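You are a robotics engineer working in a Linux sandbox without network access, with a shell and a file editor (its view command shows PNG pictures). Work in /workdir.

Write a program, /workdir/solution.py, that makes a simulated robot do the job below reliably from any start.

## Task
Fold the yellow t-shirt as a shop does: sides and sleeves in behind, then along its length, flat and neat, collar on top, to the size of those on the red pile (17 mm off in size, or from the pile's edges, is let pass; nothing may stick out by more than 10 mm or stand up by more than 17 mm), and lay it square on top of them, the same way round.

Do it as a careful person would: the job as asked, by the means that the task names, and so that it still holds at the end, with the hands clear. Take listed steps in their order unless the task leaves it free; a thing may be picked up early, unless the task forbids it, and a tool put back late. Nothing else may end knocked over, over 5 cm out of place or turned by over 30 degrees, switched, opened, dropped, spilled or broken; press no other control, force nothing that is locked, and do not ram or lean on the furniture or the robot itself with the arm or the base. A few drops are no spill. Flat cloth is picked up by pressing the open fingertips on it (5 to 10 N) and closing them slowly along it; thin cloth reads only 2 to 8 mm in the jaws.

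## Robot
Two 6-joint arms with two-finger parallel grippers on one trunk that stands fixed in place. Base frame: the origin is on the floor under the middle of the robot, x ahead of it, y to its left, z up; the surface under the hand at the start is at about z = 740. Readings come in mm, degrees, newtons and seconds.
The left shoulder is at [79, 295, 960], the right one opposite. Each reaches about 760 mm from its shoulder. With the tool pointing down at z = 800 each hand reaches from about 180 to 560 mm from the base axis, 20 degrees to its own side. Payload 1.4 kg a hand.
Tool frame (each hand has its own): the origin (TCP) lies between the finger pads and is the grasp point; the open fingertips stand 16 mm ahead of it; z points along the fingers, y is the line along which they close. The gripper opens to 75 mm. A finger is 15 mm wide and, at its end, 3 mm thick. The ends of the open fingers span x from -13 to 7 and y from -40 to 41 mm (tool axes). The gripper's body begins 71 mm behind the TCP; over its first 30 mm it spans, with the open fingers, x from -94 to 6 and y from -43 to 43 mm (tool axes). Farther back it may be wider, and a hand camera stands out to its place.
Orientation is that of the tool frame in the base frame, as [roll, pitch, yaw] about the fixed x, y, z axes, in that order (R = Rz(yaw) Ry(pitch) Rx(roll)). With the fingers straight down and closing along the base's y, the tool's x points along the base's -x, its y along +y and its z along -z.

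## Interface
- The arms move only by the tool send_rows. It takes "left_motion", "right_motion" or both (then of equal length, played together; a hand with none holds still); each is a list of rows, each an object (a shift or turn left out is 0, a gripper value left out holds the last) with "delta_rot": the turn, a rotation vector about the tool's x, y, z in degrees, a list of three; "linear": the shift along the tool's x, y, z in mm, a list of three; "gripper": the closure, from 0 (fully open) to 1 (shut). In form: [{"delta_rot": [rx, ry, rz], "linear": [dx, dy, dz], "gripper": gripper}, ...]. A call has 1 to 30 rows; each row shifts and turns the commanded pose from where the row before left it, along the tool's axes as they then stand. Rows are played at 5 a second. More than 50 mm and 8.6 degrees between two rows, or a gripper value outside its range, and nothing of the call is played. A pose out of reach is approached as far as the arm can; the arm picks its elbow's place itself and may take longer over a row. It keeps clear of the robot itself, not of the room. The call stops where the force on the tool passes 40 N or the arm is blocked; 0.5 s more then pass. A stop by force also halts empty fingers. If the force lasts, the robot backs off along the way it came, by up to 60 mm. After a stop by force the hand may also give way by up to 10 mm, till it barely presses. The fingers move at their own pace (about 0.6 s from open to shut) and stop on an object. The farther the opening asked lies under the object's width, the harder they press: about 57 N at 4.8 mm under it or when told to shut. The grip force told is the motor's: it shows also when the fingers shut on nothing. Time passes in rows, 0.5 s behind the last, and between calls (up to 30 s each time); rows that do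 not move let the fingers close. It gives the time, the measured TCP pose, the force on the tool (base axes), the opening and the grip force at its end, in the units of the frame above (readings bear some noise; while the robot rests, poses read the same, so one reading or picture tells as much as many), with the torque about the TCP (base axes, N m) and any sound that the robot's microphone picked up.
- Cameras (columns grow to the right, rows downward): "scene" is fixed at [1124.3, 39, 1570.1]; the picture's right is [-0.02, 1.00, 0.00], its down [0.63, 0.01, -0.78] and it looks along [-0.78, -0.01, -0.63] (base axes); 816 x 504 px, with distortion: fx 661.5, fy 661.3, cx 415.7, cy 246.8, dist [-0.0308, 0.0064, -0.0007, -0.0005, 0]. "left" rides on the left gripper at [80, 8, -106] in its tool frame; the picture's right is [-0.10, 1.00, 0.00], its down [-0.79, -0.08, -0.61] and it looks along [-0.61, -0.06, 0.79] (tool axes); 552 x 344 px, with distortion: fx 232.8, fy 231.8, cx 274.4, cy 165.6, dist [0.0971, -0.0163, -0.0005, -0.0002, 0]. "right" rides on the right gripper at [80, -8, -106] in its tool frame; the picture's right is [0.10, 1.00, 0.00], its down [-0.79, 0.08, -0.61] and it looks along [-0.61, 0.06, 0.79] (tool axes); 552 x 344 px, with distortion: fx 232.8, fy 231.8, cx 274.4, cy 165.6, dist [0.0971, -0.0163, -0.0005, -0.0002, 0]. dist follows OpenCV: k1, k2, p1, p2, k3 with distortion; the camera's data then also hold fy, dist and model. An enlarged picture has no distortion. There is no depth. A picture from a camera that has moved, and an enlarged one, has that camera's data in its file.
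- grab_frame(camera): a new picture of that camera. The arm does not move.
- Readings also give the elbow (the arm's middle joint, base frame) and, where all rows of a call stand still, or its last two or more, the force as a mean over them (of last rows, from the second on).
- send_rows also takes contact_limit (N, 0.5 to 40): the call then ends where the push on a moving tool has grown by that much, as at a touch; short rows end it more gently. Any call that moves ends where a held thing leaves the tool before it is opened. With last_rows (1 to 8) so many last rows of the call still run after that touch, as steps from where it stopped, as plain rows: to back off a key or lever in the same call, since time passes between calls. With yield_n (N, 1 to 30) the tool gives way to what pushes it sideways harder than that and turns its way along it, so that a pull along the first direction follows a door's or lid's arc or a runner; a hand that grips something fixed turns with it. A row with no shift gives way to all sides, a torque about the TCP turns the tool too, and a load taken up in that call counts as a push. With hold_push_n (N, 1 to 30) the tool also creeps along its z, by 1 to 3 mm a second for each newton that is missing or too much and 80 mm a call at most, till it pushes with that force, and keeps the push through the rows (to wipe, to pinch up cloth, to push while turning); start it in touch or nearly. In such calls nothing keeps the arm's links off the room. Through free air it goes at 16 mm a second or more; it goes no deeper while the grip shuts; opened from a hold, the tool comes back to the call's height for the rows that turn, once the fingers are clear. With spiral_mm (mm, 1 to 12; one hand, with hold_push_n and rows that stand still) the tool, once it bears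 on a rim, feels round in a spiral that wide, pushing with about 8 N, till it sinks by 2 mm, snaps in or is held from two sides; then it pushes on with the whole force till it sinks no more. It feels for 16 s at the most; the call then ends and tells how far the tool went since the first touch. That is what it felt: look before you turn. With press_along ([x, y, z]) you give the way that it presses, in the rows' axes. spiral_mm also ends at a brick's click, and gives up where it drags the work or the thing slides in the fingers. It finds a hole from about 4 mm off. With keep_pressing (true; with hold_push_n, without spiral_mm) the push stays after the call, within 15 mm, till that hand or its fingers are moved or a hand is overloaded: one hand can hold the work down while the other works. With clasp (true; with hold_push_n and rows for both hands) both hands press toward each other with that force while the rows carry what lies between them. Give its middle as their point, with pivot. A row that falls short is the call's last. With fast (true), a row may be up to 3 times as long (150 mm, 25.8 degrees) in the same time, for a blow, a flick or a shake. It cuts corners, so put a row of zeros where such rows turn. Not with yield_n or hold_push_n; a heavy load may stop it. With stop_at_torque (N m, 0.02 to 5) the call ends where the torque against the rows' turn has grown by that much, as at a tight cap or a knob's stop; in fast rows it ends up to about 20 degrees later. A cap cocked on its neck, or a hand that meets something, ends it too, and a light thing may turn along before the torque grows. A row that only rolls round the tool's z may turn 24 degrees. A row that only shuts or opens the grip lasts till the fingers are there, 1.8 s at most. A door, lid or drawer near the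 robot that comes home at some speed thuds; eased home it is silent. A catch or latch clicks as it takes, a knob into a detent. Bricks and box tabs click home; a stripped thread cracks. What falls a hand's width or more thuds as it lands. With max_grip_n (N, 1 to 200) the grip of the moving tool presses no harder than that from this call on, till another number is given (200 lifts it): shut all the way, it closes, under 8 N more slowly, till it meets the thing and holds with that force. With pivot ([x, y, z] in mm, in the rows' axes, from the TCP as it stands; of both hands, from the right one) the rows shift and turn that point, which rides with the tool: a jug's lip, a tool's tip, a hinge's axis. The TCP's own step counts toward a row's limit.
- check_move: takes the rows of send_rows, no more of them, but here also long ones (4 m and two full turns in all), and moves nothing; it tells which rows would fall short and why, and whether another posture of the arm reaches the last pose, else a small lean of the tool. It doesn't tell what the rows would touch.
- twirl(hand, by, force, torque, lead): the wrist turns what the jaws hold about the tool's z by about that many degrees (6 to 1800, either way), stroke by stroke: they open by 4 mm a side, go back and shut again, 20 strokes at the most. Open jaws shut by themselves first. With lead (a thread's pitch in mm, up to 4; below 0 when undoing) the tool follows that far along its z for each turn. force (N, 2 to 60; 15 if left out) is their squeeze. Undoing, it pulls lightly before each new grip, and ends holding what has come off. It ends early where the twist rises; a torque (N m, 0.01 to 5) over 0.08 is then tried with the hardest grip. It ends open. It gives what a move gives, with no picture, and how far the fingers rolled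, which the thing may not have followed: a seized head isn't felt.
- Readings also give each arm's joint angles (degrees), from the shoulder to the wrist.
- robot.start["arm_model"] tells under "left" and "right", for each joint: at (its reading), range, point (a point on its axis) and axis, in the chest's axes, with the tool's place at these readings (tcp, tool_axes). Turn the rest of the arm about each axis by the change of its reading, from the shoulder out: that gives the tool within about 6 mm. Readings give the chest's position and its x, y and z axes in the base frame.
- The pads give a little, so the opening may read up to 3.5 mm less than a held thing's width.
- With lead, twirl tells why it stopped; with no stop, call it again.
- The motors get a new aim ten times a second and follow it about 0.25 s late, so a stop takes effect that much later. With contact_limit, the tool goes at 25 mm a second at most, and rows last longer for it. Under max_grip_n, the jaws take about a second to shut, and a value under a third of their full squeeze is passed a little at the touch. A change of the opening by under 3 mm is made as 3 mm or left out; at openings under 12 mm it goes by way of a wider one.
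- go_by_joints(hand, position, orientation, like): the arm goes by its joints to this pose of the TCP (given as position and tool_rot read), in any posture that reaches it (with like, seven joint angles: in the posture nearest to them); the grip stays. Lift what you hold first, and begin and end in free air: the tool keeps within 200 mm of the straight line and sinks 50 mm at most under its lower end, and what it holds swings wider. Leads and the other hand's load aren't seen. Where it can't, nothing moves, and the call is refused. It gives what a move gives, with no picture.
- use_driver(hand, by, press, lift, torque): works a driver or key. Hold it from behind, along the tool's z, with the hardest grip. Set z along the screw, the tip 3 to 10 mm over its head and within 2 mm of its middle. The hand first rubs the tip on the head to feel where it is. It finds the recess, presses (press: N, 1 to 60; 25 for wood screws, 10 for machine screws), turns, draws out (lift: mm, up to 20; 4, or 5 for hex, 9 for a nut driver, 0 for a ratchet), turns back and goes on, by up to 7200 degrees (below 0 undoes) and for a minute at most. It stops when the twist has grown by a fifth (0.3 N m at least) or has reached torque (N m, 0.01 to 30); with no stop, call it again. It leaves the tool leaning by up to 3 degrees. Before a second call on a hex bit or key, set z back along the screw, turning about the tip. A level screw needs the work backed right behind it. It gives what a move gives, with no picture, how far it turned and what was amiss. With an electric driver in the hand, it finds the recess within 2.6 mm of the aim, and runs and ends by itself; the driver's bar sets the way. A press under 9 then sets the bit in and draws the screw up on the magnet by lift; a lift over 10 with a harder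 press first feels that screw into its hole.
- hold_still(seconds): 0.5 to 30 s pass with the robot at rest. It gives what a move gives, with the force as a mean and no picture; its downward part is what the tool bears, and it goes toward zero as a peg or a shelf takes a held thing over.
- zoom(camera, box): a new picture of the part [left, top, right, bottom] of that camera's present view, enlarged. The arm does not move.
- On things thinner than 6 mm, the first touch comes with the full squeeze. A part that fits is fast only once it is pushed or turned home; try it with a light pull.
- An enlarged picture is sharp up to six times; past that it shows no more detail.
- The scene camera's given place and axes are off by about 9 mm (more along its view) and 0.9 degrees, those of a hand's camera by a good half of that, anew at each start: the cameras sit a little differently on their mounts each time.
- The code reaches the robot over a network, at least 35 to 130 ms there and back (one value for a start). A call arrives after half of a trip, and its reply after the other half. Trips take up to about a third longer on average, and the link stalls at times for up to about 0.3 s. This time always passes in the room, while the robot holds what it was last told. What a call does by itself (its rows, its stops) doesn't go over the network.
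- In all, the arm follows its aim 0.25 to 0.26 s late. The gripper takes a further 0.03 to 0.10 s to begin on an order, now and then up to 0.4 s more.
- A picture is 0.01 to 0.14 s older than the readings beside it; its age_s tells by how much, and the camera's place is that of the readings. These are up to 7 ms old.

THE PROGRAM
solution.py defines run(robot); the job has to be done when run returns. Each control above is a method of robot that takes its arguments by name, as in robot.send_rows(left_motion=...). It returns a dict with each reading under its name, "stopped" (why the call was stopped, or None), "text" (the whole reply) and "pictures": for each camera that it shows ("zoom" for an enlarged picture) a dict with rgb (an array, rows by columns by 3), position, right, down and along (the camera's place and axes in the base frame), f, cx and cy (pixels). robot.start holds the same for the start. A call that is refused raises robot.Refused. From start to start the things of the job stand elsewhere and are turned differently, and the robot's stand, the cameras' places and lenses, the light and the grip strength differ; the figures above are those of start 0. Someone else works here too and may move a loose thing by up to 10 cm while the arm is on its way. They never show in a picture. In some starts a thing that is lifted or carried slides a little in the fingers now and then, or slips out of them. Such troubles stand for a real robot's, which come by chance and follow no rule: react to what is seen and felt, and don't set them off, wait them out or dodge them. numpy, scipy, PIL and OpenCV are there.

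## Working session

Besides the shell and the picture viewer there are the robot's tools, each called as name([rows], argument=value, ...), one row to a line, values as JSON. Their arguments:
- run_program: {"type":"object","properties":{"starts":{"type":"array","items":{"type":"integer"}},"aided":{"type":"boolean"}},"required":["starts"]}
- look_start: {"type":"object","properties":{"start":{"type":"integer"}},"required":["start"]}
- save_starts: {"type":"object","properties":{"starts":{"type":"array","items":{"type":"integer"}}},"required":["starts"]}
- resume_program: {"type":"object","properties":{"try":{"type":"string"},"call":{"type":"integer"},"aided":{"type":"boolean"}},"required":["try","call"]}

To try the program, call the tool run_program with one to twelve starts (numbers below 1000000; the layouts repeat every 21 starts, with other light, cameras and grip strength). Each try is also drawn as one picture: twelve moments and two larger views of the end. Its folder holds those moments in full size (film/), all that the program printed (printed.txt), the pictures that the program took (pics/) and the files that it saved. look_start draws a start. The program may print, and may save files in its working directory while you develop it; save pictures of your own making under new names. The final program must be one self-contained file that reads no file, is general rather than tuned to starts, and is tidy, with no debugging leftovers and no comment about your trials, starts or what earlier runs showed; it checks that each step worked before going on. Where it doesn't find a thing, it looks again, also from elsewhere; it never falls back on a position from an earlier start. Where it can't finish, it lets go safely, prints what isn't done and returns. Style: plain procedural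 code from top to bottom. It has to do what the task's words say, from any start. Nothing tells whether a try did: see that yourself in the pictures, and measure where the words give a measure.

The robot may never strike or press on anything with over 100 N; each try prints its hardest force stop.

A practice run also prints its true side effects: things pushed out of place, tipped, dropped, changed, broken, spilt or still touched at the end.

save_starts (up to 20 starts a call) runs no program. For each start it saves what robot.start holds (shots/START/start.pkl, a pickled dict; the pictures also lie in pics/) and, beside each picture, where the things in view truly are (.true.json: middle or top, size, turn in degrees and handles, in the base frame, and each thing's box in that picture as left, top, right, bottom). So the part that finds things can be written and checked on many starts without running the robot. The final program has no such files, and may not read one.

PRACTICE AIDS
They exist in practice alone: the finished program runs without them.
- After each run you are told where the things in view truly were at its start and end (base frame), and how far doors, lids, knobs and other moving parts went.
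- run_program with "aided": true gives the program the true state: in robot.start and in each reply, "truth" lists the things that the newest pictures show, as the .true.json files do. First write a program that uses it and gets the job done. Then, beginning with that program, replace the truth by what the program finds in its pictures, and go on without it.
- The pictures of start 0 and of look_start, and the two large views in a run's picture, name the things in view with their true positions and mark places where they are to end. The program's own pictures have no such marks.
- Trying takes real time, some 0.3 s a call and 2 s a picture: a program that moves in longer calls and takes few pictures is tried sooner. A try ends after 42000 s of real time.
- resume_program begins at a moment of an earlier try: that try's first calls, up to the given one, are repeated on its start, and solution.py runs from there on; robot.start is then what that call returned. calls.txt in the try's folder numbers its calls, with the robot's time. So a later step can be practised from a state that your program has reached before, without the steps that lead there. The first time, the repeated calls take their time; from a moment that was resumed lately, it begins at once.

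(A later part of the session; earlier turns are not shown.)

```bash
cd /workdir/dev; cat parts/p0_head.py parts/p1_arm.py
```

```text
"""Spread a crumpled yellow t-shirt, fold it as a shop does and lay it on the red pile.

Lengths are in mm and angles in degrees; places are in the robot's base frame.
"""
import itertools
from types import SimpleNamespace

import cv2
import numpy as np
from scipy import ndimage
from scipy.optimize import least_squares, minimize
from scipy.spatial import cKDTree
from scipy.spatial.transform import Rotation

HANDS = ("left", "right")
SIDE = {"left": 1, "right": -1}
OTHER = {"left": "right", "right": "left"}
TABLE_HEIGHT = 740.0


class GiveUp(Exception):
    """A step could not be done; the text says which."""


class Spoilt(GiveUp):
    """The shirt doesn't lie as it should, and has to be spread out afresh."""


# ---------------------------------------------------------------- geometry

def turn(axis, degrees):
    """Rotation matrices about x, y or z (axis 0, 1 or 2)."""
    a = np.radians(np.asarray(degrees, float))
    i, j = (axis + 1) % 3, (axis + 2) % 3
    m = np.zeros(a.shape + (3, 3))
    m[..., axis, axis] = 1
    m[..., i, i] = m[..., j, j] = np.cos(a)
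    m[..., j, i] = np.sin(a)
    m[..., i, j] = -np.sin(a)
    return m


def twist(vector):
    return Rotation.from_rotvec(vector, degrees=True).as_matrix()


def length(v):
    return np.linalg.norm(v, axis=-1)


def unit(v):
    return v / np.maximum(length(v), 1e-9)[..., None]


def bearing(v):
    return np.degrees(np.arctan2(v[..., 1], v[..., 0]))


def heading(degrees):
    a = np.radians(degrees)
    return np.stack([np.cos(a), np.sin(a)], -1)


def wrap(degrees, period=360):
    return (degrees + period / 2) % period - period / 2


def at_height(xy, z):
    xy = np.asarray(xy, float)
    return np.stack(np.broadcast_arrays(xy[..., 0], xy[..., 1], z), -1)


def to_table(pose, points):
    """Points given in a flat frame (x, y, turn), as places on the table."""
    return np.asarray(points, float) @ turn(2, pose[2])[:2, :2].T + pose[:2]


def from_table(pose, points):
    return (np.asarray(points, float) - pose[:2]) @ turn(2, pose[2])[:2, :2]


def placed(poses, points):
    """Points given in each of many flat frames, as places on the table."""
    points = np.asarray(points, float)
    along = heading(poses[:, None, 2])
    return poses[:, None, :2] + along * points[:, :1] + along[..., ::-1] * [-1, 1] * points[:, 1:]


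def moved(poses, x, y=0.0, degrees=0.0):
    """One or many flat frames, shifted along their own axes and then turned."""
    along = heading(poses[..., 2])
    return at_height(poses[..., :2] + x * along + y * along[..., ::-1] * [-1, 1], poses[..., 2] + degrees)


def mirrored(point):
    return np.array([point, point], float) * [[1, 1], [1, -1]]


def corners_of(size):
    return np.asarray(size) / 2 * [[1, 1], [-1, 1], [-1, -1], [1, -1]]


def between(a, b, count):
    """So many even steps from a, left out, to b."""
    return np.linspace(a, b, max(int(np.ceil(count)), 1) + 1)[1:]


def disk(radius):
    return cv2.getStructuringElement(cv2.MORPH_ELLIPSE, (2 * radius + 1, 2 * radius + 1))
# ---------------------------------------------------------------- the arms

JOINT_LOW = np.array([-148.0, -88, 24, -88, 20, -118])
JOINT_HIGH = np.array([173.0, 118, 175, 88, 160, 118])
STIFFNESS = np.array([80.0, 80, 80, 10, 10, 10])         # N m per radian
UPPER_ARM, FOREARM, FOREARM_CRANK, WRIST = 264.0, 252.3, 13.76, 73.8
WRIST_TO_TIP = np.array([47.0, 0, 182.5])                # tool axes; the tip is midway between the fingertips
TIP_TO_TCP = np.array([-3.0, 0, -16])
FULL_OPENING = 75.0
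PLATFORM = np.array([[-60.0, -420, 833], [180, 420, 893]])
# Balls that cover a gripper and its camera: place from the tip in tool axes, and radius.
HAND_BALLS = np.array([[77.0, 0, -122, 20], [30, 0, -140, 16], [-47, 0, -135, 34], [-12, 30, -98, 16],
                       [-12, -30, -98, 16], [-82, 30, -98, 16], [-82, -30, -98, 16], [-18, 0, -55, 18]])
BALL_RADII = np.r_[[40.0, 40, 52, 40, 40, 42, 40, 36], HAND_BALLS[:, 3]]
PARKED = np.array([-55.0, -15, 95, 75, 90, 0])


def arm_model(hand, errors):
    """An arm with these errors: of its joints (offset, sag, play), of its camera and of its root."""
    offset, sag, play, camera_shift, camera_turn, shift, tilt = np.split(errors, [6, 12, 18, 21, 24, 27])
    return SimpleNamespace(side=SIDE[hand], root=[60, 300 * SIDE[hand], 960] + shift, upright=twist(np.r_[tilt, 0]),
                           offset=offset, sag=sag, play=play, camera_shift=camera_shift, camera_turn=camera_turn)


AS_TOLD = {hand: arm_model(hand, np.zeros(29)) for hand in HANDS}


def arm_chain(arm, q):
    """For joint angles: a point on each joint's axis, the axes, the tip's place and the tool's axes."""
    q, s = np.moveaxis(np.asarray(q, float), -1, 0), arm.side
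    plane = arm.upright @ turn(2, -s * q[0])
    shoulder = arm.root + 20 * plane[..., 0]
    elbow = shoulder + UPPER_ARM * (plane @ turn(1, q[1]))[..., 2]
    knuckle = elbow + FOREARM * (plane @ turn(1, q[1] + q[2] - FOREARM_CRANK))[..., 2]
    pitched = plane @ turn(1, q[1] + q[2] + q[3])
    wrist = knuckle + WRIST * pitched[..., 2]
    tool = pitched @ turn(0, -s * (q[4] - 90)) @ turn(2, -s * q[5])
    points = np.stack([shoulder - 20 * plane[..., 0], shoulder, elbow, knuckle, wrist, wrist], -2)
    axes = np.stack([-s * plane[..., 2]] + 3 * [plane[..., 1]] + [-s * pitched[..., 0], -s * tool[..., 2]], -2)
    return points, axes, wrist + tool @ WRIST_TO_TIP, tool


def tip_pose(arm, q):
    return arm_chain(arm, q)[2:]


def joints_for(arm, tip, tool):
    """Joint angles for a pose; beyond the arm's reach the elbow comes out straight, outside its range."""
    s = arm.side
    wrist = (tip - tool @ WRIST_TO_TIP - arm.root) @ arm.upright
    swing = bearing(wrist)
    m = turn(2, -swing) @ (arm.upright.T @ tool)
    pitch = (np.arctan2(m[..., 0, 2], m[..., 2, 2]) + 1) % (2 * np.pi) - 1
    out = length(wrist[..., :2]) - 20 - WRIST * np.sin(pitch)
    up = wrist[..., 2] - WRIST * np.cos(pitch)
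    bend = np.arccos(np.clip((out ** 2 + up ** 2 - UPPER_ARM ** 2 - FOREARM ** 2) / (2 * UPPER_ARM * FOREARM), -1, 1))
    shoulder = np.degrees(np.arctan2(out, up) - np.arctan2(FOREARM * np.sin(bend), UPPER_ARM + FOREARM * np.cos(bend)))
    elbow = np.degrees(bend) + FOREARM_CRANK
    return np.stack([-s * swing, shoulder, elbow, np.degrees(pitch) - shoulder - elbow,
                     90 + s * np.degrees(np.arcsin(np.clip(m[..., 1, 2], -1, 1))),
                     -s * np.degrees(np.arctan2(m[..., 1, 0], m[..., 1, 1]))], -1)


def pointing_down(yaw, lean=0.0, roll=0.0):
    """Tool axes with the fingers down and leaning toward yaw; with no roll the jaws close across that way."""
    return turn(2, yaw) @ turn(1, 180 - np.asarray(lean, float)) @ turn(2, roll)


def joint_room(arm, q):
    return np.minimum(q - arm.offset - JOINT_LOW, JOINT_HIGH - q + arm.offset).min(-1)


def arm_balls(arm, q):
    points, axes, tip, tool = arm_chain(arm, q)
    _, shoulder, elbow, knuckle, wrist, _ = np.moveaxis(points, -2, 0)
    links = [(2 * shoulder + elbow) / 3, (shoulder + 2 * elbow) / 3, elbow, (2 * elbow + knuckle) / 3,
             (elbow + 2 * knuckle) / 3, knuckle, wrist + 60 * arm.side * axes[..., 4, :], wrist]
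    return np.concatenate([np.stack(links, -2), tip[..., None, :] + HAND_BALLS[:, :3] @ np.swapaxes(tool, -1, -2)], -2)


def room_around(balls, floor):
    """Least gap from an arm to the robot's platform and to the level `floor`."""
    outside = np.maximum(np.maximum(PLATFORM[0] - balls, balls - PLATFORM[1]), 0)
    return (np.minimum(length(outside) - 14, balls[..., 2] - floor) - BALL_RADII)[..., 2:].min(-1)


def room_between(balls, others):
    squares = (balls ** 2).sum(-1)[..., None] + (others ** 2).sum(-1)[..., None, :] - 2 * balls @ np.swapaxes(others, -1, -2)
    return (np.sqrt(np.abs(squares)) - BALL_RADII[:, None] - BALL_RADII).min((-1, -2))


def weight_torques(arm, q):
    """Torque of the arm's own weight about each joint, N m."""
    points, axes, _, tool = arm_chain(arm, q)
    _, shoulder, elbow, knuckle, wrist, _ = np.moveaxis(points, -2, 0)
    masses = [(1.4, (shoulder + elbow) / 2), (0.95, (elbow + knuckle) / 2), (0.46, 0.2 * knuckle + 0.8 * wrist),
              (0.38, wrist), (0.7, wrist + tool @ [5, 0, 80])]
    return sum((np.cross(place[..., None, :] - points, [0, 0, -0.00981 * mass]) * axes).sum(-1) * (np.arange(6) <= link)
               for link, (mass, place) in enumerate(masses, 1))


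def joint_error(arm, torques):
    """How far the joints truly stand from their readings."""
    return arm.offset + arm.sag * torques + arm.play * np.tanh(torques / 0.05)


def pushing(arm, q, force):
    """The joint aim with which the soft arm, held at q, pushes its tip with this force."""
    points, axes, tip, _ = arm_chain(arm, q)
    return q + np.degrees((np.cross(tip[..., None, :] - points, force) * axes).sum(-1) / 1000 / STIFFNESS)


def as_read(arm, q):
    return q - joint_error(arm, weight_torques(arm, q))


def as_true(arm, q):
    return q + joint_error(arm, weight_torques(arm, q))


def read_joints(reply, hand):
    tool = Rotation.from_euler("xyz", reply[hand + "_tool_rot"], degrees=True).as_matrix()
    return joints_for(AS_TOLD[hand], reply[hand + "_position"] - tool @ TIP_TO_TCP, tool)


def joints_now(bot, hand):
    return as_true(bot.arms[hand], read_joints(bot.reply, hand))


def joints_aimed(bot, hand):
    return as_true(bot.arms[hand], bot.aim[hand])


def tip_now(bot, hand):
    return tip_pose(bot.arms[hand], joints_now(bot, hand))[0]


def row_steps(hand, path):
    """Shifts and turns of the TCP, in its own axes, along a path of joint angles."""
    tip, tool = tip_pose(AS_TOLD[hand], path)
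    back = np.swapaxes(tool[:-1], 1, 2)
    shifts = (back @ np.diff(tip + tool @ TIP_TO_TCP, axis=0)[..., None])[..., 0]
    return shifts, Rotation.from_matrix(back @ tool[1:]).as_rotvec(degrees=True)


def play(bot, paths, openings=(), speed=220.0):
    """Move the hands together through true joint angles, with an opening (or None) for each step.

    Steps too long for one row at this speed (mm a second, one for all steps or for each) are divided.
    Tells whether the move ran to its end.
    """
    count = max(len(path) for path in paths.values())
    paths = {hand: np.vstack([bot.aim[hand], as_read(bot.arms[hand], np.array(path))])[np.minimum(np.arange(count + 1), len(path))]
             for hand, path in paths.items()}
    parts = np.ones(count, int)
    for hand, path in paths.items():
        path[1:] = np.clip(path[1:], JOINT_LOW, JOINT_HIGH - 1.5)
        shifts, turns = row_steps(hand, path)
        parts = np.maximum(parts, np.ceil(np.maximum(5 * length(shifts) / speed, length(turns) / 17) - 0.1).astype(int))
    rows = {}
    for hand, path in paths.items():
        fine = np.vstack([path[:1]] + [between(a, b, n) for a, b, n in zip(path, path[1:], parts)])
        rows[hand] = [{"linear": s.tolist(), "delta_rot": t.tolist()} for s, t in zip(*row_steps(hand, fine))]
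        for index, opening in zip(np.cumsum(parts) - parts, openings):
            if opening is not None:
                rows[hand][index]["gripper"] = float(1 - opening / FULL_OPENING)
        bot.aim[hand] = path[-1]
    fast = any(length(row["linear"]) > 49.9 or length(row["delta_rot"]) > 8.55 for hand in rows for row in rows[hand])
    for first in range(0, parts.sum(), 30):
        bot.reply = bot.robot.send_rows(**{hand + "_motion": rows[hand][first:first + 30] for hand in rows}, fast=bool(fast))
        if bot.reply["stopped"] or "out of reach" in bot.reply["text"]:
            for hand in rows:
                bot.aim[hand] = read_joints(bot.reply, hand)
                bot.aim_lost.add(hand)
            return False
    return True


def shortfall(gaps):
    """By how much the gaps along each way (the last axis) get smaller than nothing and than they are at its ends."""
    return np.maximum(np.minimum(np.minimum(gaps[..., 0], gaps[..., -1]), 0)[..., None] - gaps, 0).max(-1)


def travel(bot, goals, opening=None):
    """Bring hands through free air to these joint angles, by a way on which the arms meet nothing."""
    ways, balls, costs = {}, {}, {}
    for hand, arm in bot.arms.items():
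        start = joints_aimed(bot, hand)
        goal = goals.get(hand, start)
        detours = np.random.default_rng(0).normal([0, -10, 0, 0, 0, 0], [22, 18, 18, 20, 15, 10], (150, 6))
        vias = np.vstack([(start + goal) / 2, start, goal, (start + goal) / 2 + detours, start + detours[:40], goal + detours[:40]])
        vias = np.clip(vias, JOINT_LOW + 4, JOINT_HIGH - 4) if hand in goals else start[None]
        q = np.swapaxes(np.concatenate([np.linspace(start, vias, 9), between(vias, goal, 8)]), 0, 1)
        own = arm_balls(arm, q)
        cost = (shortfall(room_around(own, bot.table_z + 60) - 5) + shortfall(tip_pose(arm, q)[0][..., 2] - bot.table_z - 130)
                + (np.diff(q, axis=1) ** 2).sum((1, 2)) / 500)
        kept = np.unique(np.r_[np.argsort(cost)[:90:3], np.arange(min(len(q), 3))])
        ways[hand], balls[hand], costs[hand] = q[kept], own[kept], cost[kept]
    total = costs["left"][:, None] + costs["right"] + shortfall(room_between(balls["left"][:, None], balls["right"]) - 28)
    best = dict(zip(HANDS, np.unravel_index(total.argmin(), total.shape)))
    return play(bot, {hand: ways[hand][best[hand], [4, 8, 12, 16]] for hand in goals}, [opening], 480)


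def regain_aim(bot):
    """After a move that was cut short the commanded pose is unknown: command a known one."""
    for hand in sorted(bot.aim_lost):
        tip, tool = tip_pose(AS_TOLD[hand], bot.aim[hand])
        try:
            bot.reply = bot.robot.go_by_joints(hand=hand, position=(tip + tool @ TIP_TO_TCP).tolist(),
                                               orientation=Rotation.from_matrix(tool).as_euler("xyz", degrees=True).tolist(),
                                               like=bot.reply[hand + "_joint angles"])
            bot.aim_lost.discard(hand)
        except bot.robot.Refused:
            bot.aim[hand] = read_joints(bot.reply, hand)
```

```bash
cd /workdir/dev; cat parts/p2_sight.py
```

```text
# ---------------------------------------------------------------- cameras

TABLE_TINT = np.array([0.175, 0.125])                    # log green over red, and over blue
# What the open gripper hides in the left hand's picture; the right hand's is its mirror image.
GRIPPER_OUTLINE = np.array([[205, 128], [228, 135], [228, 272], [268, 272], [272, 240], [328, 240], [316, 135],
                            [340, 118], [385, 175], [455, 225], [508, 288], [462, 344], [120, 344], [58, 280],
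                            [110, 220], [170, 178]])
FINGERTIPS = np.array([[1.5, -39.5, 0], [1.5, 39.5, 0]])  # from the tip, with the gripper open
# Expected errors of an arm, in the order of arm_model, and their spread.
ARM_ERRORS = np.r_[np.zeros(6), 0, 0.05, 0.05, 0.3, 0.2, 0.2, 0, 0.1, 0.1, 0.1, 0.1, 0.15, np.zeros(9), 0, -0.9]
ARM_SPREAD = np.r_[[0.35] * 3, 2.5, 2, 2.5, 1e-3, 0.03, 0.04, 0.12, 0.15, 0.1, 1e-3, [0.05] * 5, [4] * 3, [0.35] * 3,
                   [20] * 3, 0.25, 0.3]
MID_POSTURE = np.array([0.0, 30, 105, 45, 90, 0])        # here the readings place the tip best
SCENE_SPREAD = np.r_[[7.0] * 3, [0.7] * 3]


def gripper_mask(hand):
    outline = GRIPPER_OUTLINE if hand == "left" else np.c_[549 - GRIPPER_OUTLINE[:, 0], GRIPPER_OUTLINE[:, 1]]
    return cv2.fillPoly(np.zeros((344, 552), np.uint8), [outline], 1) > 0


def tints(rgb):
    level = np.log(cv2.GaussianBlur(rgb.astype(np.float32), (0, 0), 0.7) + 4)
    return level[..., 1] - level[..., 0], level[..., 1] - level[..., 2], np.exp(level[..., 1])


def colour_cast(rgb):
    """A camera's cast, judged by the green of the table."""
    over_red, over_blue, light = tints(rgb)
    table = (over_red + over_blue > 0.2) & (over_red > 0.06) & (over_blue > 0) & (light > 70)
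    if table.sum() < 500:
        return np.zeros(2)
    return np.array([np.median(over_red[table]), np.median(over_blue[table])]) - TABLE_TINT


def colour_masks(rgb, cast):
    """Three layers: where a picture shows the table, the yellow shirt and the red shirts."""
    over_red, over_blue, light = tints(rgb)
    over_red, over_blue = over_red - cast[0], over_blue - cast[1]
    table = (over_red + over_blue > 0.16) & (over_red > -0.01) & (over_blue > 0.02) & (over_blue < 0.33) & (light > 45)
    yellow = (over_blue >= 0.33) & (over_red > -0.08 - 0.3 * over_blue) & (over_red < 0.1)
    red = (over_red < -0.25) & (over_blue < 0.12)
    return np.dstack([table, yellow, red]).astype(np.uint8) * 255


def rays(lens, pixels):
    """Directions, in the camera's axes, in which these pixels look."""
    matrix = np.array([[lens["f"], 0, lens["cx"]], [0, lens.get("fy", lens["f"]), lens["cy"]], [0, 0, 1]])
    flat = cv2.undistortPoints(np.asarray(pixels, float).reshape(-1, 1, 2), matrix,
                               np.asarray(lens.get("dist", np.zeros(5)), float))
    return unit(at_height(flat[:, 0], 1.0))


def pixels_of(lens, points):
    """Where points, given in the camera's axes, show in its picture."""
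    x, y = (np.clip(points[..., i] / np.maximum(points[..., 2], 1e-3), -3, 3) for i in (0, 1))
    k1, k2, p1, p2 = (float(k) for k in lens.get("dist", np.zeros(5))[:4])
    r2 = np.minimum(x * x + y * y, 3)
    bulge = 1 + k1 * r2 + k2 * r2 * r2
    return np.stack([lens["cx"] + lens["f"] * (x * bulge + 2 * p1 * x * y + p2 * (r2 + 2 * x * x)),
                     lens["cy"] + lens.get("fy", lens["f"]) * (y * bulge + p1 * (r2 + 2 * y * y) + 2 * p2 * x * y)], -1)


def on_level(place, directions, z):
    return (place + directions * (z - place[2]) / np.minimum(directions[..., 2:], -1e-3))[..., :2]


def told_pose(picture):
    axes = np.c_[picture["right"], picture["down"], picture["along"]]
    return np.array(picture["position"], float), Rotation.from_matrix(axes).as_matrix()


def table_rim(lens, table, hidden):
    """Short stretches of the table's rim in a picture, each as the rays to its two ends."""
    _, labels, stats, _ = cv2.connectedComponentsWithStats(cv2.morphologyEx(table, cv2.MORPH_OPEN, disk(2)))
    table = ((stats[:, 4] > 1500)[labels] & (labels > 0)).astype(np.uint8)
    contours = [c[:, 0] for c in cv2.findContours(table, cv2.RETR_EXTERNAL, cv2.CHAIN_APPROX_NONE)[0]]
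    if not contours:
        return np.zeros((0, 2, 3))
    usable = np.pad(~hidden[4:-4, 4:-4], 4)
    ends = [rays(lens, ndimage.gaussian_filter1d(c.astype(float), 2, axis=0, mode="wrap")[::12]) for c in contours]
    flat = [(e[:, :2] / e[:, 2:] * lens["f"]).astype(np.float32) for e in ends]
    hull = cv2.convexHull(np.vstack(flat))
    stretches = []
    for contour, end, points in zip(contours, ends, flat):
        good = usable[contour[::12, 1], contour[::12, 0]] & [cv2.pointPolygonTest(hull, p.tolist(), True) < 4 for p in points]
        stretches.append(np.stack([end[:-1], end[1:]], 1)[good[:-1] & good[1:]])
    return np.vstack(stretches)


def fingertip_pixels(bot, hand):
    """Where the open fingertips show: the tops of what stays dark in all of a hand's pictures. NaN if unclear."""
    place, axes = bot.mounts[hand]
    found = np.full((2, 2), np.nan)
    for finger, (x, y) in enumerate(pixels_of(bot.lenses[hand], (FINGERTIPS - place) @ axes).astype(int)):
        light = np.percentile([view.rgb[y - 24:y + 24, x - 28:x + 28, 1] for view in bot.views if view.camera == hand], 75, 0)
        labels, _ = ndimage.label(light < (np.median(light[:8]) + np.percentile(light[-8:], 15)) / 2)
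        rows, columns = np.nonzero((labels > 0) & (labels == labels[-1, light[-1].argmin()]))
        if len(rows) > 20 and rows[0] > 0:
            found[finger] = x - 28 + columns[:5].mean(), y - 24.5 + rows[:5].mean()
    return found


def make_view(bot, camera, picture):
    lens = {key: picture[key] for key in ("f", "fy", "cx", "cy", "dist") if key in picture}
    view = SimpleNamespace(camera=camera, lens=lens, rgb=picture["rgb"], told=told_pose(picture), nudge=np.zeros(3),
                           masks=colour_masks(picture["rgb"], bot.casts[camera]))
    if camera in HANDS:
        view.q = read_joints(bot.reply, camera)
        view.torques = weight_torques(AS_TOLD[camera], view.q)
    return view


def whole_view(bot, camera, picture):
    """A camera's whole picture, with the marks in it that serve to calibrate."""
    view = make_view(bot, camera, picture)
    hidden = gripper_mask(camera) if camera in HANDS else np.zeros(view.rgb.shape[:2], bool)
    view.rim = table_rim(view.lens, view.masks[..., 0].copy(), hidden)
    return view


def snap(bot, camera):
    return whole_view(bot, camera, bot.robot.grab_frame(camera=camera)["pictures"][camera])


def camera_pose(bot, view, arm=None):
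    """The true place and axes of the camera that took a view."""
    if view.camera not in HANDS:
        return view.told[0] + bot.scene_errors[:3], view.told[1] @ twist(bot.scene_errors[3:] + view.nudge)
    arm = arm or bot.arms[view.camera]
    tip, tool = tip_pose(arm, view.q + joint_error(arm, view.torques))
    place, axes = bot.mounts[view.camera]
    return tip + tool @ (place + arm.camera_shift), tool @ axes @ twist(arm.camera_turn + view.nudge)


# ---------------------------------------------------------------- calibration on the table's rim

# Postures, the same for both arms, that work every joint while the cameras see the table.
SURVEY = np.array([[-45.0, -5, 135, 10, 120, -105], [-25, 30, 40, 55, 65, -105], [15, 35, 60, 75, 65, -90],
                   [25, 10, 35, 80, 85, -80], [0, 30, 75, 50, 60, -60], [-50, 25, 95, 80, 45, -30],
                   [35, -15, 75, 75, 65, -35], [20, 0, 90, 70, 55, 5], [30, -15, 105, 80, 100, 40],
                   [10, 50, 40, 60, 110, 70]])[::-1]


def rim_on_table(bot, view):
    """Middles and outward bearings of a view's stretches of rim."""
    place, axes = camera_pose(bot, view)
    ends = on_level(place, view.rim @ axes.T, bot.table_z)
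    return ends.mean(1), bearing(ends[:, 1] - ends[:, 0]) - 90


def rim_sides(bot, view):
    return np.round((rim_on_table(bot, view)[1] - bot.table[0]) / 90).astype(int) % 4


def guess_table(bot):
    """The table as its turn and the distances of its four edges from the origin."""
    middles, outward = (np.concatenate(x) for x in zip(*(rim_on_table(bot, view) for view in bot.views)))
    middles, outward = middles[length(middles) < 1600], outward[length(middles) < 1600]
    if len(middles) < 40:
        raise GiveUp("the table's edges were not found")
    angle = max(range(-45, 45), key=lambda a: np.exp(-(wrap(outward - a, 90) / 5) ** 2).sum())
    reaches = []
    for side in angle + 90 * np.arange(4):
        along = np.abs(wrap(outward - side)) < 15
        reaches.append(np.median(middles[along] @ heading(side)) if along.sum() > 5 else 3000.0)
    bot.table = np.array([angle] + reaches)


def rim_misfit(place, axes, rim, sides, table, table_z):
    """By what angle, in radians, rays to the rim from cameras at these places miss the table's edges."""
    outward = table[0] + 90 * sides
    normals = unit(np.cross(at_height(heading(outward) * table[1 + sides, None], table_z) - place, at_height(heading(outward + 90), 0)))
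    return ((axes @ rim[..., None])[..., 0] * normals).sum(1)


def calibrate(bot, tolerances):
    """Fit the errors of both arms and all cameras, and the table's place, to the rim and fingertips seen so far."""
    spread = np.r_[ARM_SPREAD, ARM_SPREAD, SCENE_SPREAD, 20, [300] * 4, 1.5]
    expected = np.r_[ARM_ERRORS, ARM_ERRORS, np.zeros(6), bot.table, TABLE_HEIGHT]
    owned = {"left": np.arange(29), "right": np.arange(29, 58), "scene": np.arange(58, 64)}
    x = np.r_[bot.errors, bot.table, bot.table_z]

    def misfit(x, camera):
        views = [view for view in bot.views if view.camera == camera]
        errors, firm = x[owned[camera]], []
        if camera in HANDS:
            arm, (place, axes) = arm_model(camera, errors), bot.mounts[camera]
            fingertips = pixels_of(bot.lenses[camera], (FINGERTIPS - place - arm.camera_shift) @ axes @ twist(arm.camera_turn))
            off_reading = tip_pose(arm, as_true(arm, MID_POSTURE))[0] - tip_pose(AS_TOLD[camera], MID_POSTURE)[0]
            firm = np.r_[np.nan_to_num(fingertips - bot.fingertips[camera]).ravel(), off_reading / 3]
            places, turns = camera_pose(bot, SimpleNamespace(camera=camera, nudge=0, q=np.array([view.q for view in views]),
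                                                             torques=np.array([view.torques for view in views])), arm)
        else:
            places, turns = (np.array([views[0].told[0] + errors[:3]]), np.array([views[0].told[1] @ twist(errors[3:])]))
        owner = np.repeat(np.arange(len(views)), [len(view.rim) for view in views])
        rim = np.vstack([view.rim[:, 0] for view in views])
        return np.r_[rim_misfit(places[owner], turns[owner], rim, sides[camera], x[64:69], x[69]) * views[0].lens["f"], firm]

    for tolerance in tolerances:
        sides = {camera: np.concatenate([rim_sides(bot, view) for view in bot.views if view.camera == camera]) for camera in owned}
        normal, gradient = np.eye(len(x)), (x - expected) / spread
        for camera, own in owned.items():
            now = misfit(x, camera)
            slopes = np.zeros((len(now), len(x)))
            for column in np.r_[own, 64:70]:
                slopes[:, column] = (misfit(x + 1e-4 * spread * (np.arange(len(x)) == column), camera) - now) / 1e-4
            weights = 0.5 / tolerance ** 2 / (1 + (now / tolerance) ** 2) ** 2
            weights[len(sides[camera]):] = 1 / (1 + (now[len(sides[camera]):] / 15) ** 2)
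            normal += slopes.T * weights @ slopes
            gradient += slopes.T * weights @ now
        x = x - spread * np.linalg.solve(normal, gradient)
        set_errors(bot, x[:64])
        bot.table, bot.table_z = x[64:69], x[69]


def set_errors(bot, errors):
    bot.errors, bot.scene_errors = errors, errors[58:]
    bot.arms = {"left": arm_model("left", errors[:29]), "right": arm_model("right", errors[29:58])}


def settle_view(bot, view):
    """Take out what play in the joints has left of a single view's error."""
    sides = rim_sides(bot, view)

    def misfit(nudge):
        view.nudge = nudge
        return np.r_[rim_misfit(*camera_pose(bot, view), view.rim[:, 0], sides, bot.table, bot.table_z) * view.lens["f"], nudge / 0.2]

    view.nudge = least_squares(misfit, np.zeros(3), loss="cauchy", f_scale=1.5, max_nfev=12).x


def table_room(bot, points):
    """How far points lie inside the table's rim."""
    return (bot.table[1:] - points @ heading(bot.table[0] + 90 * np.arange(4)).T).min(-1)


def wake(robot):
    """All that the program knows about the robot, set up from the start's readings."""
    start = robot.start
    bot = SimpleNamespace(robot=robot, reply=start, aim={hand: read_joints(start, hand) for hand in HANDS}, aim_lost=set(),
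                          table=None, table_z=TABLE_HEIGHT, pile=None, mounts={}, lenses={}, fingertips={},
                          casts={camera: colour_cast(picture["rgb"]) for camera, picture in start["pictures"].items()})
    set_errors(bot, np.r_[ARM_ERRORS, ARM_ERRORS, np.zeros(6)])
    for hand in HANDS:
        tip, tool = tip_pose(AS_TOLD[hand], bot.aim[hand])
        place, axes = told_pose(start["pictures"][hand])
        bot.mounts[hand] = tool.T @ (place - tip), tool.T @ axes
        bot.lenses[hand] = start["pictures"][hand]
    bot.views = [whole_view(bot, camera, picture) for camera, picture in start["pictures"].items()]
    bot.lookouts = {hand: lookouts(hand) for hand in HANDS}
    return bot


def survey(bot):
    for posture in SURVEY:
        travel(bot, {hand: posture for hand in HANDS}, FULL_OPENING)
        bot.views += [snap(bot, hand) for hand in HANDS]
    bot.fingertips = {hand: fingertip_pixels(bot, hand) for hand in HANDS}
    guess_table(bot)
    calibrate(bot, (20, 12, 7, 4, 2, 1.2, 1))


# ---------------------------------------------------------------- the table seen from above

CELL = 2.0
MAP_ORIGIN = np.array([-200.0, -900.0])
MAP_SHAPE = (600, 900)


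def map_points(cells):
    return MAP_ORIGIN + CELL * np.asarray(cells, float)


def map_value(layer, points):
    return ndimage.map_coordinates(layer, np.moveaxis((points - MAP_ORIGIN) / CELL, -1, 0), order=1, output=float, mode="nearest")


def lookouts(hand):
    """Postures from which a hand can look, high above the table and on its own side of the robot."""
    q = np.random.default_rng(0).uniform([-75, -30, 30, 30, 35, -110], [45, 60, 130, 82, 145, 110], (12000, 6))
    balls = arm_balls(AS_TOLD[hand], q)
    tip, tool = tip_pose(AS_TOLD[hand], q)
    return q[(room_around(balls, 930) > 10) & (tip[:, 2] > 930) & ((SIDE[hand] * balls[..., 1] - BALL_RADII).min(1) > 20)
             & (SIDE[hand] * tip[:, 1] > 60) & (balls[:, 5:, 0].min(1) > 90) & (tool[:, 2, 2] < -0.6)][:2500]


def sight_quality(bot, hand, postures, points):
    """How well a hand's camera sees each point from each posture: 0 for not at all, 1 for straight from above."""
    tip, tool = tip_pose(bot.arms[hand], postures)
    place = tip + tool @ bot.mounts[hand][0]
    sight = points - place[:, None]
    clear = np.pad(~ndimage.binary_dilation(gripper_mask(hand), iterations=5)[10:-10, 10:-10], 10)
    x, y = np.moveaxis(np.clip(pixels_of(bot.lenses[hand], sight @ (tool @ bot.mounts[hand][1])), 0, [551, 343]).astype(int), -1, 0)
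    seen = clear[y, x]
    for z in PLATFORM[:, 2]:
        crossing = place[:, None, :2] + sight[..., :2] * (z - place[:, None, 2:]) / sight[..., 2:]
        seen &= ((crossing < PLATFORM[0, :2]) | (crossing > PLATFORM[1, :2])).any(-1)
    return seen * (0.3 + 0.7 * (sight[..., 2] / length(sight)) ** 2)


def look_at(bot, points, views, hands=HANDS):
    """New views of places on the table, from the postures that add most to the given views.

    Gives none where these already show the places about as well as they can be seen.
    """
    points = at_height(points[np.linspace(0, len(points) - 1, 120).astype(int)], bot.table_z)
    quality = {hand: sight_quality(bot, hand, bot.lookouts[hand], points) for hand in hands}
    covered = {hand: np.zeros(len(points)) for hand in HANDS}
    for view in views:
        if view.camera in HANDS:
            seen = sight_quality(bot, view.camera, as_true(bot.arms[view.camera], view.q)[None], points)[0]
            covered[view.camera] = np.maximum(covered[view.camera], seen)
    best = np.max([quality[hand].max(0) for hand in hands], 0)
    if len(views) > 3 and (np.maximum(*covered.values()) < 0.78 * best).sum() < 2:
        return []
    goals = {}
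    for hand in sorted(hands, key=lambda h: -quality[h].sum(1).max()):
        gain = (np.maximum(quality[hand] - np.maximum(*covered.values()), 0) ** 1.5
                + 0.1 * np.maximum(quality[hand] - covered[hand], 0) + 0.02 * quality[hand]).sum(1)
        goals[hand] = bot.lookouts[hand][gain.argmax()]
        covered[hand] = np.maximum(covered[hand], quality[hand][gain.argmax()])
    travel(bot, goals, FULL_OPENING)
    if hands == HANDS:
        regain_aim(bot)
    new = [snap(bot, hand) for hand in hands]
    if len(bot.views) < 50 and hands == HANDS:
        bot.views += new
        calibrate(bot, (1,))
    for view in new:
        settle_view(bot, view)
    return new


def seen_at(bot, view, layer, points):
    """What a layer of a view shows at a grid of points in space; 0 outside the picture."""
    place, axes = camera_pose(bot, view)
    pixels = pixels_of(view.lens, (points - place.astype(np.float32)) @ axes.astype(np.float32))
    return cv2.remap(layer, pixels.astype(np.float32), None, cv2.INTER_LINEAR)


def colour_map(bot, views, colour, z):
    """The largest patch at height z that some view shows in a colour (1 yellow, 2 red) and none shows as bare."""
    points = at_height(map_points(np.moveaxis(np.indices(MAP_SHAPE), 0, -1)), z).astype(np.float32)
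    shown = np.zeros(MAP_SHAPE + (3,), bool)
    for view in views:
        masks = view.masks.copy()
        if view.camera not in HANDS:
            masks[..., 0] = cv2.erode(masks[..., 0], disk(2))
        shown |= seen_at(bot, view, masks, points) > [230, 127, 127]
    bare = shown[..., 0] | (shown[..., 2] if colour == 1 and z > bot.pile.top else False)
    patch = shown[..., colour] & ~bare & (table_room(bot, points[..., :2]) > (12 if colour == 2 else -8))
    patch = cv2.morphologyEx(patch.astype(np.uint8), cv2.MORPH_CLOSE, disk(1))
    labels, count = ndimage.label(cv2.morphologyEx(patch, cv2.MORPH_OPEN, disk(1)))
    largest = 1 + np.argmax(np.bincount(labels.ravel(), minlength=2)[1:])
    return ndimage.binary_fill_holes(labels == largest)


def outline_of(patch):
    """The rim of a patch as points about 4 mm apart, counter-clockwise."""
    contour = max(cv2.findContours(patch.astype(np.uint8), cv2.RETR_EXTERNAL, cv2.CHAIN_APPROX_NONE)[0], key=len)
    return map_points(ndimage.gaussian_filter1d(contour[:, 0, ::-1].astype(float), 1, axis=0, mode="wrap"))[::2]


def shape_of(patch):
    """A patch with its outline, its cells and a map of the distance from it (below 0 inside)."""
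    inside, outside = (cv2.distanceTransform(x.astype(np.uint8), cv2.DIST_L2, 5) for x in (patch, ~patch))
    return SimpleNamespace(patch=patch, outline=outline_of(patch), points=map_points(np.argwhere(patch)),
                           distance=CELL * np.where(patch, 0.5 - inside, outside - 0.5))


def find_patch(bot, colour, z, near, name):
    """Look for a coloured thing round the points `near`, or all over the table; look again till it is seen whole."""
    everywhere = np.mgrid[100:800:35, -750:750:35].reshape(2, -1).T.astype(float)
    everywhere = everywhere[table_room(bot, everywhere) > 0]
    views, shape = [], None
    for _ in range(6):
        new = look_at(bot, everywhere if near is None else near, views)
        if not new:
            break
        views += new if views else [snap(bot, "scene")] + new
        patch = colour_map(bot, views, colour, z)
        shape = shape_of(patch) if patch.sum() * CELL ** 2 > 8000 else None
        near = None if shape is None else map_points(np.argwhere(np.abs(shape.distance - 10) < 15))
    if shape is None:
        raise GiveUp(f"the {name} was not found")
    shape.views = views
    return shape
```

```bash
cd /workdir/dev; cat parts/p2z_shape.py
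```

```text
# ---------------------------------------------------------------- the shirt's shape

# One half of the flat shirt's outline in its own frame: x toward the collar, from the collar's top.
SHIRT_LENGTH, HALF_WIDTH = 430.0, 155.0
HALF_SHIRT = np.array([[-16.0, 0], [-12, 30], [0, 53], [-38, 134], [-72, 190], [-109, 243], [-189, 201], [-173, 157],
                       [-SHIRT_LENGTH, HALF_WIDTH], [-SHIRT_LENGTH, 0]])
CUFF, HEM_CORNER = HALF_SHIRT[5:7].mean(0), HALF_SHIRT[8]
SHIRT_CORNERS = np.vstack([HALF_SHIRT, HALF_SHIRT[-2::-1] * [1, -1]])
SHIRT_RIM = np.vstack([between(a, b, length(b - a) / 7) for a, b in zip(SHIRT_CORNERS, SHIRT_CORNERS[1:])])
RIM_X, RIM_Y = SHIRT_RIM.T
TOP_RIM = RIM_X > -200
YOKE_RIM = RIM_X > -50
HEM_RIM = RIM_X < -270
BODY_RIM = (RIM_X < -235) | (RIM_X > -22)
CUFF_RIM = (SHIRT_RIM @ [-0.47, 0.88] > 238) & TOP_RIM


def outward(outline, reach):
    """Bearings of a counter-clockwise outline's outer side."""
    return bearing(np.roll(outline, -reach, 0) - np.roll(outline, reach, 0)) - 90


def rim_gaps(shirt, pose):
    """For each point of the flat shirt's rim: how far outside the cloth it lies, and how well on the outline (0 to 1)."""
    places = to_table(pose, SHIRT_RIM)
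    nearest = cKDTree(shirt.outline).query(places)[1]
    skew = wrap(outward(shirt.outline, 3)[nearest] - outward(SHIRT_RIM, 2) - pose[2])
    gaps = map_value(shirt.distance, places)
    return gaps, np.exp(-(gaps / 9) ** 2 - (skew / 30) ** 2)


def settle_pose(shirt, pose, points):
    return least_squares(lambda p: map_value(shirt.distance, to_table(p, points)), pose, loss="cauchy", f_scale=4,
                         x_scale=[1, 1, 0.3], max_nfev=25).x


def match_rim(shirt, part, angles=np.arange(0, 360, 3.0)):
    """The pose in which a part of the flat shirt's rim lies best on the outline, and the share of it that does."""
    outline, bearings = shirt.outline[::2], outward(shirt.outline, 3)[::2]
    points, middle = SHIRT_RIM[part], SHIRT_RIM[part].mean(0)
    corner = outline.mean(0) - 600
    peaks = []
    for angle in angles:
        seen, model = np.nonzero(np.abs(wrap(bearings[:, None] - outward(SHIRT_RIM, 2)[part] - angle)) < 20)
        middles = outline[seen] - to_table(np.array([0, 0, angle]), points[model] - middle)
        votes = np.bincount(np.clip((middles - corner) / 6, 0, 199).astype(int) @ [200, 1], minlength=40000)
        votes = cv2.GaussianBlur(votes.reshape(200, 200).astype(np.float32), (0, 0), 1.1)
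        place = corner + 6 * (np.array(np.unravel_index(votes.argmax(), votes.shape)) + 0.5)
        peaks.append((votes.max(), moved(np.r_[place, angle], *-middle)))
    heights = np.array([height for height, _ in peaks])
    summits = np.flatnonzero(heights == ndimage.maximum_filter1d(heights, 7, mode="wrap"))
    poses = [settle_pose(shirt, peaks[i][1], points) for i in summits[np.argsort(-heights[summits])[:5]]]
    shares = [rim_gaps(shirt, pose)[1][part].mean() for pose in poses]
    return poses[np.argmax(shares)], max(shares)


def covered(shirt, pose, low, high):
    """The share of a box, given in the frame of a pose, that is cloth."""
    points = np.mgrid[low[0]:high[0]:10, low[1]:high[1]:10].reshape(2, -1).T
    return (map_value(shirt.distance, to_table(pose, points)) < 0).mean()


def cloth_around(shirt, radius):
    """For each point of the outline, the share of a disk round it that is cloth: a quarter at a square corner."""
    counts = cKDTree(shirt.points).query_ball_point(shirt.outline, radius, return_length=True)
    return counts * CELL ** 2 / (np.pi * radius ** 2)


def tip_near(shirt, place, reach):
    """The sharpest point of the outline near a place on it."""
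    distance = length(shirt.outline - place)
    return shirt.outline[np.argmin(np.where(distance < reach, cloth_around(shirt, 40), 1) + 0.001 * distance)]


def grip_at_tip(shirt, tip):
    """Where to pinch a tip of the outline, and the bearing along which the jaws should close."""
    inward = unit(shirt.points[length(shirt.points - tip) < 40].mean(0) - tip)
    return tip + 18 * inward, bearing(inward)


def grips_near(shirt, pose, points, inset):
    """The points nearest to the given ones that lie so far inside the cloth, all in the frame of a pose."""
    inside = from_table(pose, shirt.points[map_value(shirt.distance, shirt.points) < -inset])
    return inside[cKDTree(inside).query(points)[1]]


def measure_folded(shape, angle):
    """A folded shirt with its collar toward about this bearing: the pose of its middle, and its length and width."""
    pose = np.r_[shape.points.mean(0), angle]
    for _ in range(4):
        x, y = from_table(pose, shape.outline).T
        facing = wrap(outward(shape.outline, 4) - pose[2])
        along = (x > x.min() + 25) & (x < x.max() - 45)
        left, right = along & (np.abs(facing - 90) < 40), along & (np.abs(facing + 90) < 40)
        bottom = (np.abs(facing) > 140) & (x < x.min() + 45)
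        if min(left.sum(), right.sum(), bottom.sum()) < 5:
            raise Spoilt("the folded shirt has no clear edges")
        slopes = [np.polyfit(x[side], y[side], 1)[0] for side in (left, right)]
        low, high = np.array([np.median(x[bottom]), np.median(y[right])]), np.array([x.max(), np.median(y[left])])
        pose = moved(pose, *(low + high) / 2, np.degrees(np.arctan(np.mean(slopes))))
    return pose, high - low


def find_pile(bot, near=None):
    seen = find_patch(bot, 2, bot.table_z + 33, near, "red pile")
    centre, size, angle = cv2.minAreaRect(seen.outline.astype(np.float32))
    pose = np.r_[centre, angle + 90 * (size[1] > size[0])]
    ends = to_table(pose, [[x * max(size) / 2, y] for x in (1, -1) for y in np.linspace(-0.4, 0.4, 17) * min(size)])
    shoulders_ahead = np.diff(map_value(seen.distance, ends).reshape(2, -1).mean(1))[0] < 0
    pose, size = measure_folded(seen, pose[2] + (0 if shoulders_ahead else 180))
    bot.pile = SimpleNamespace(pose=pose, size=size, top=bot.table_z + 42)
    dev_pile(bot)  #DEV


def find_shirt(bot, near=None, height=3):
    shirt = find_patch(bot, 1, bot.table_z + height, near, "yellow shirt")
    dev_look(bot, shirt, height)  #DEV
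    return shirt


def collar_picture(bot, pose):
    """The brightness round the collar, seen from above in steps of 1 mm: rows run down from x = 25, columns along y."""
    grid = at_height(to_table(pose, np.moveaxis(np.mgrid[25:-115:-1, -90:91], 0, -1)), bot.table_z + 3)
    corners = grid[[0, 0, -1, -1], [0, -1, 0, -1]]
    postures = {hand: np.vstack([joints_now(bot, hand), bot.lookouts[hand]]) for hand in HANDS}
    quality = {hand: sight_quality(bot, hand, postures[hand], corners).min(1) + 0.15 * (np.arange(len(postures[hand])) == 0)
               for hand in HANDS}
    hand = max(HANDS, key=lambda hand: quality[hand].max())
    if quality[hand].argmax() > 0:
        travel(bot, {hand: postures[hand][quality[hand].argmax()]})
        regain_aim(bot)
    view = snap(bot, hand)
    settle_view(bot, view)
    place, axes = camera_pose(bot, view)
    pixels = pixels_of(view.lens, (corners - place) @ axes)
    box = np.clip(np.r_[pixels.min(0) - 4, pixels.max(0) + 4], [0, 0, 20, 20], [531, 323, 551, 343])
    picture = bot.robot.zoom(camera=hand, box=box.astype(int).tolist())["pictures"]["zoom"]
    pixels = pixels_of({key: picture[key] for key in ("f", "cx", "cy")}, (grid - place) @ axes @ view.told[1].T @ told_pose(picture)[1])
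    light = cv2.GaussianBlur(picture["rgb"][..., :2].mean(-1, dtype=np.float32), (0, 0), 0.8)
    return cv2.remap(light, pixels.astype(np.float32), None, cv2.INTER_LINEAR, borderMode=cv2.BORDER_REPLICATE)


def shows_front(bot, pose):
    """Whether the front of the shirt, with its deep neckline, is on top."""
    picture = collar_picture(bot, pose)
    return dev_face(bot, pose, picture)  #DEV
```

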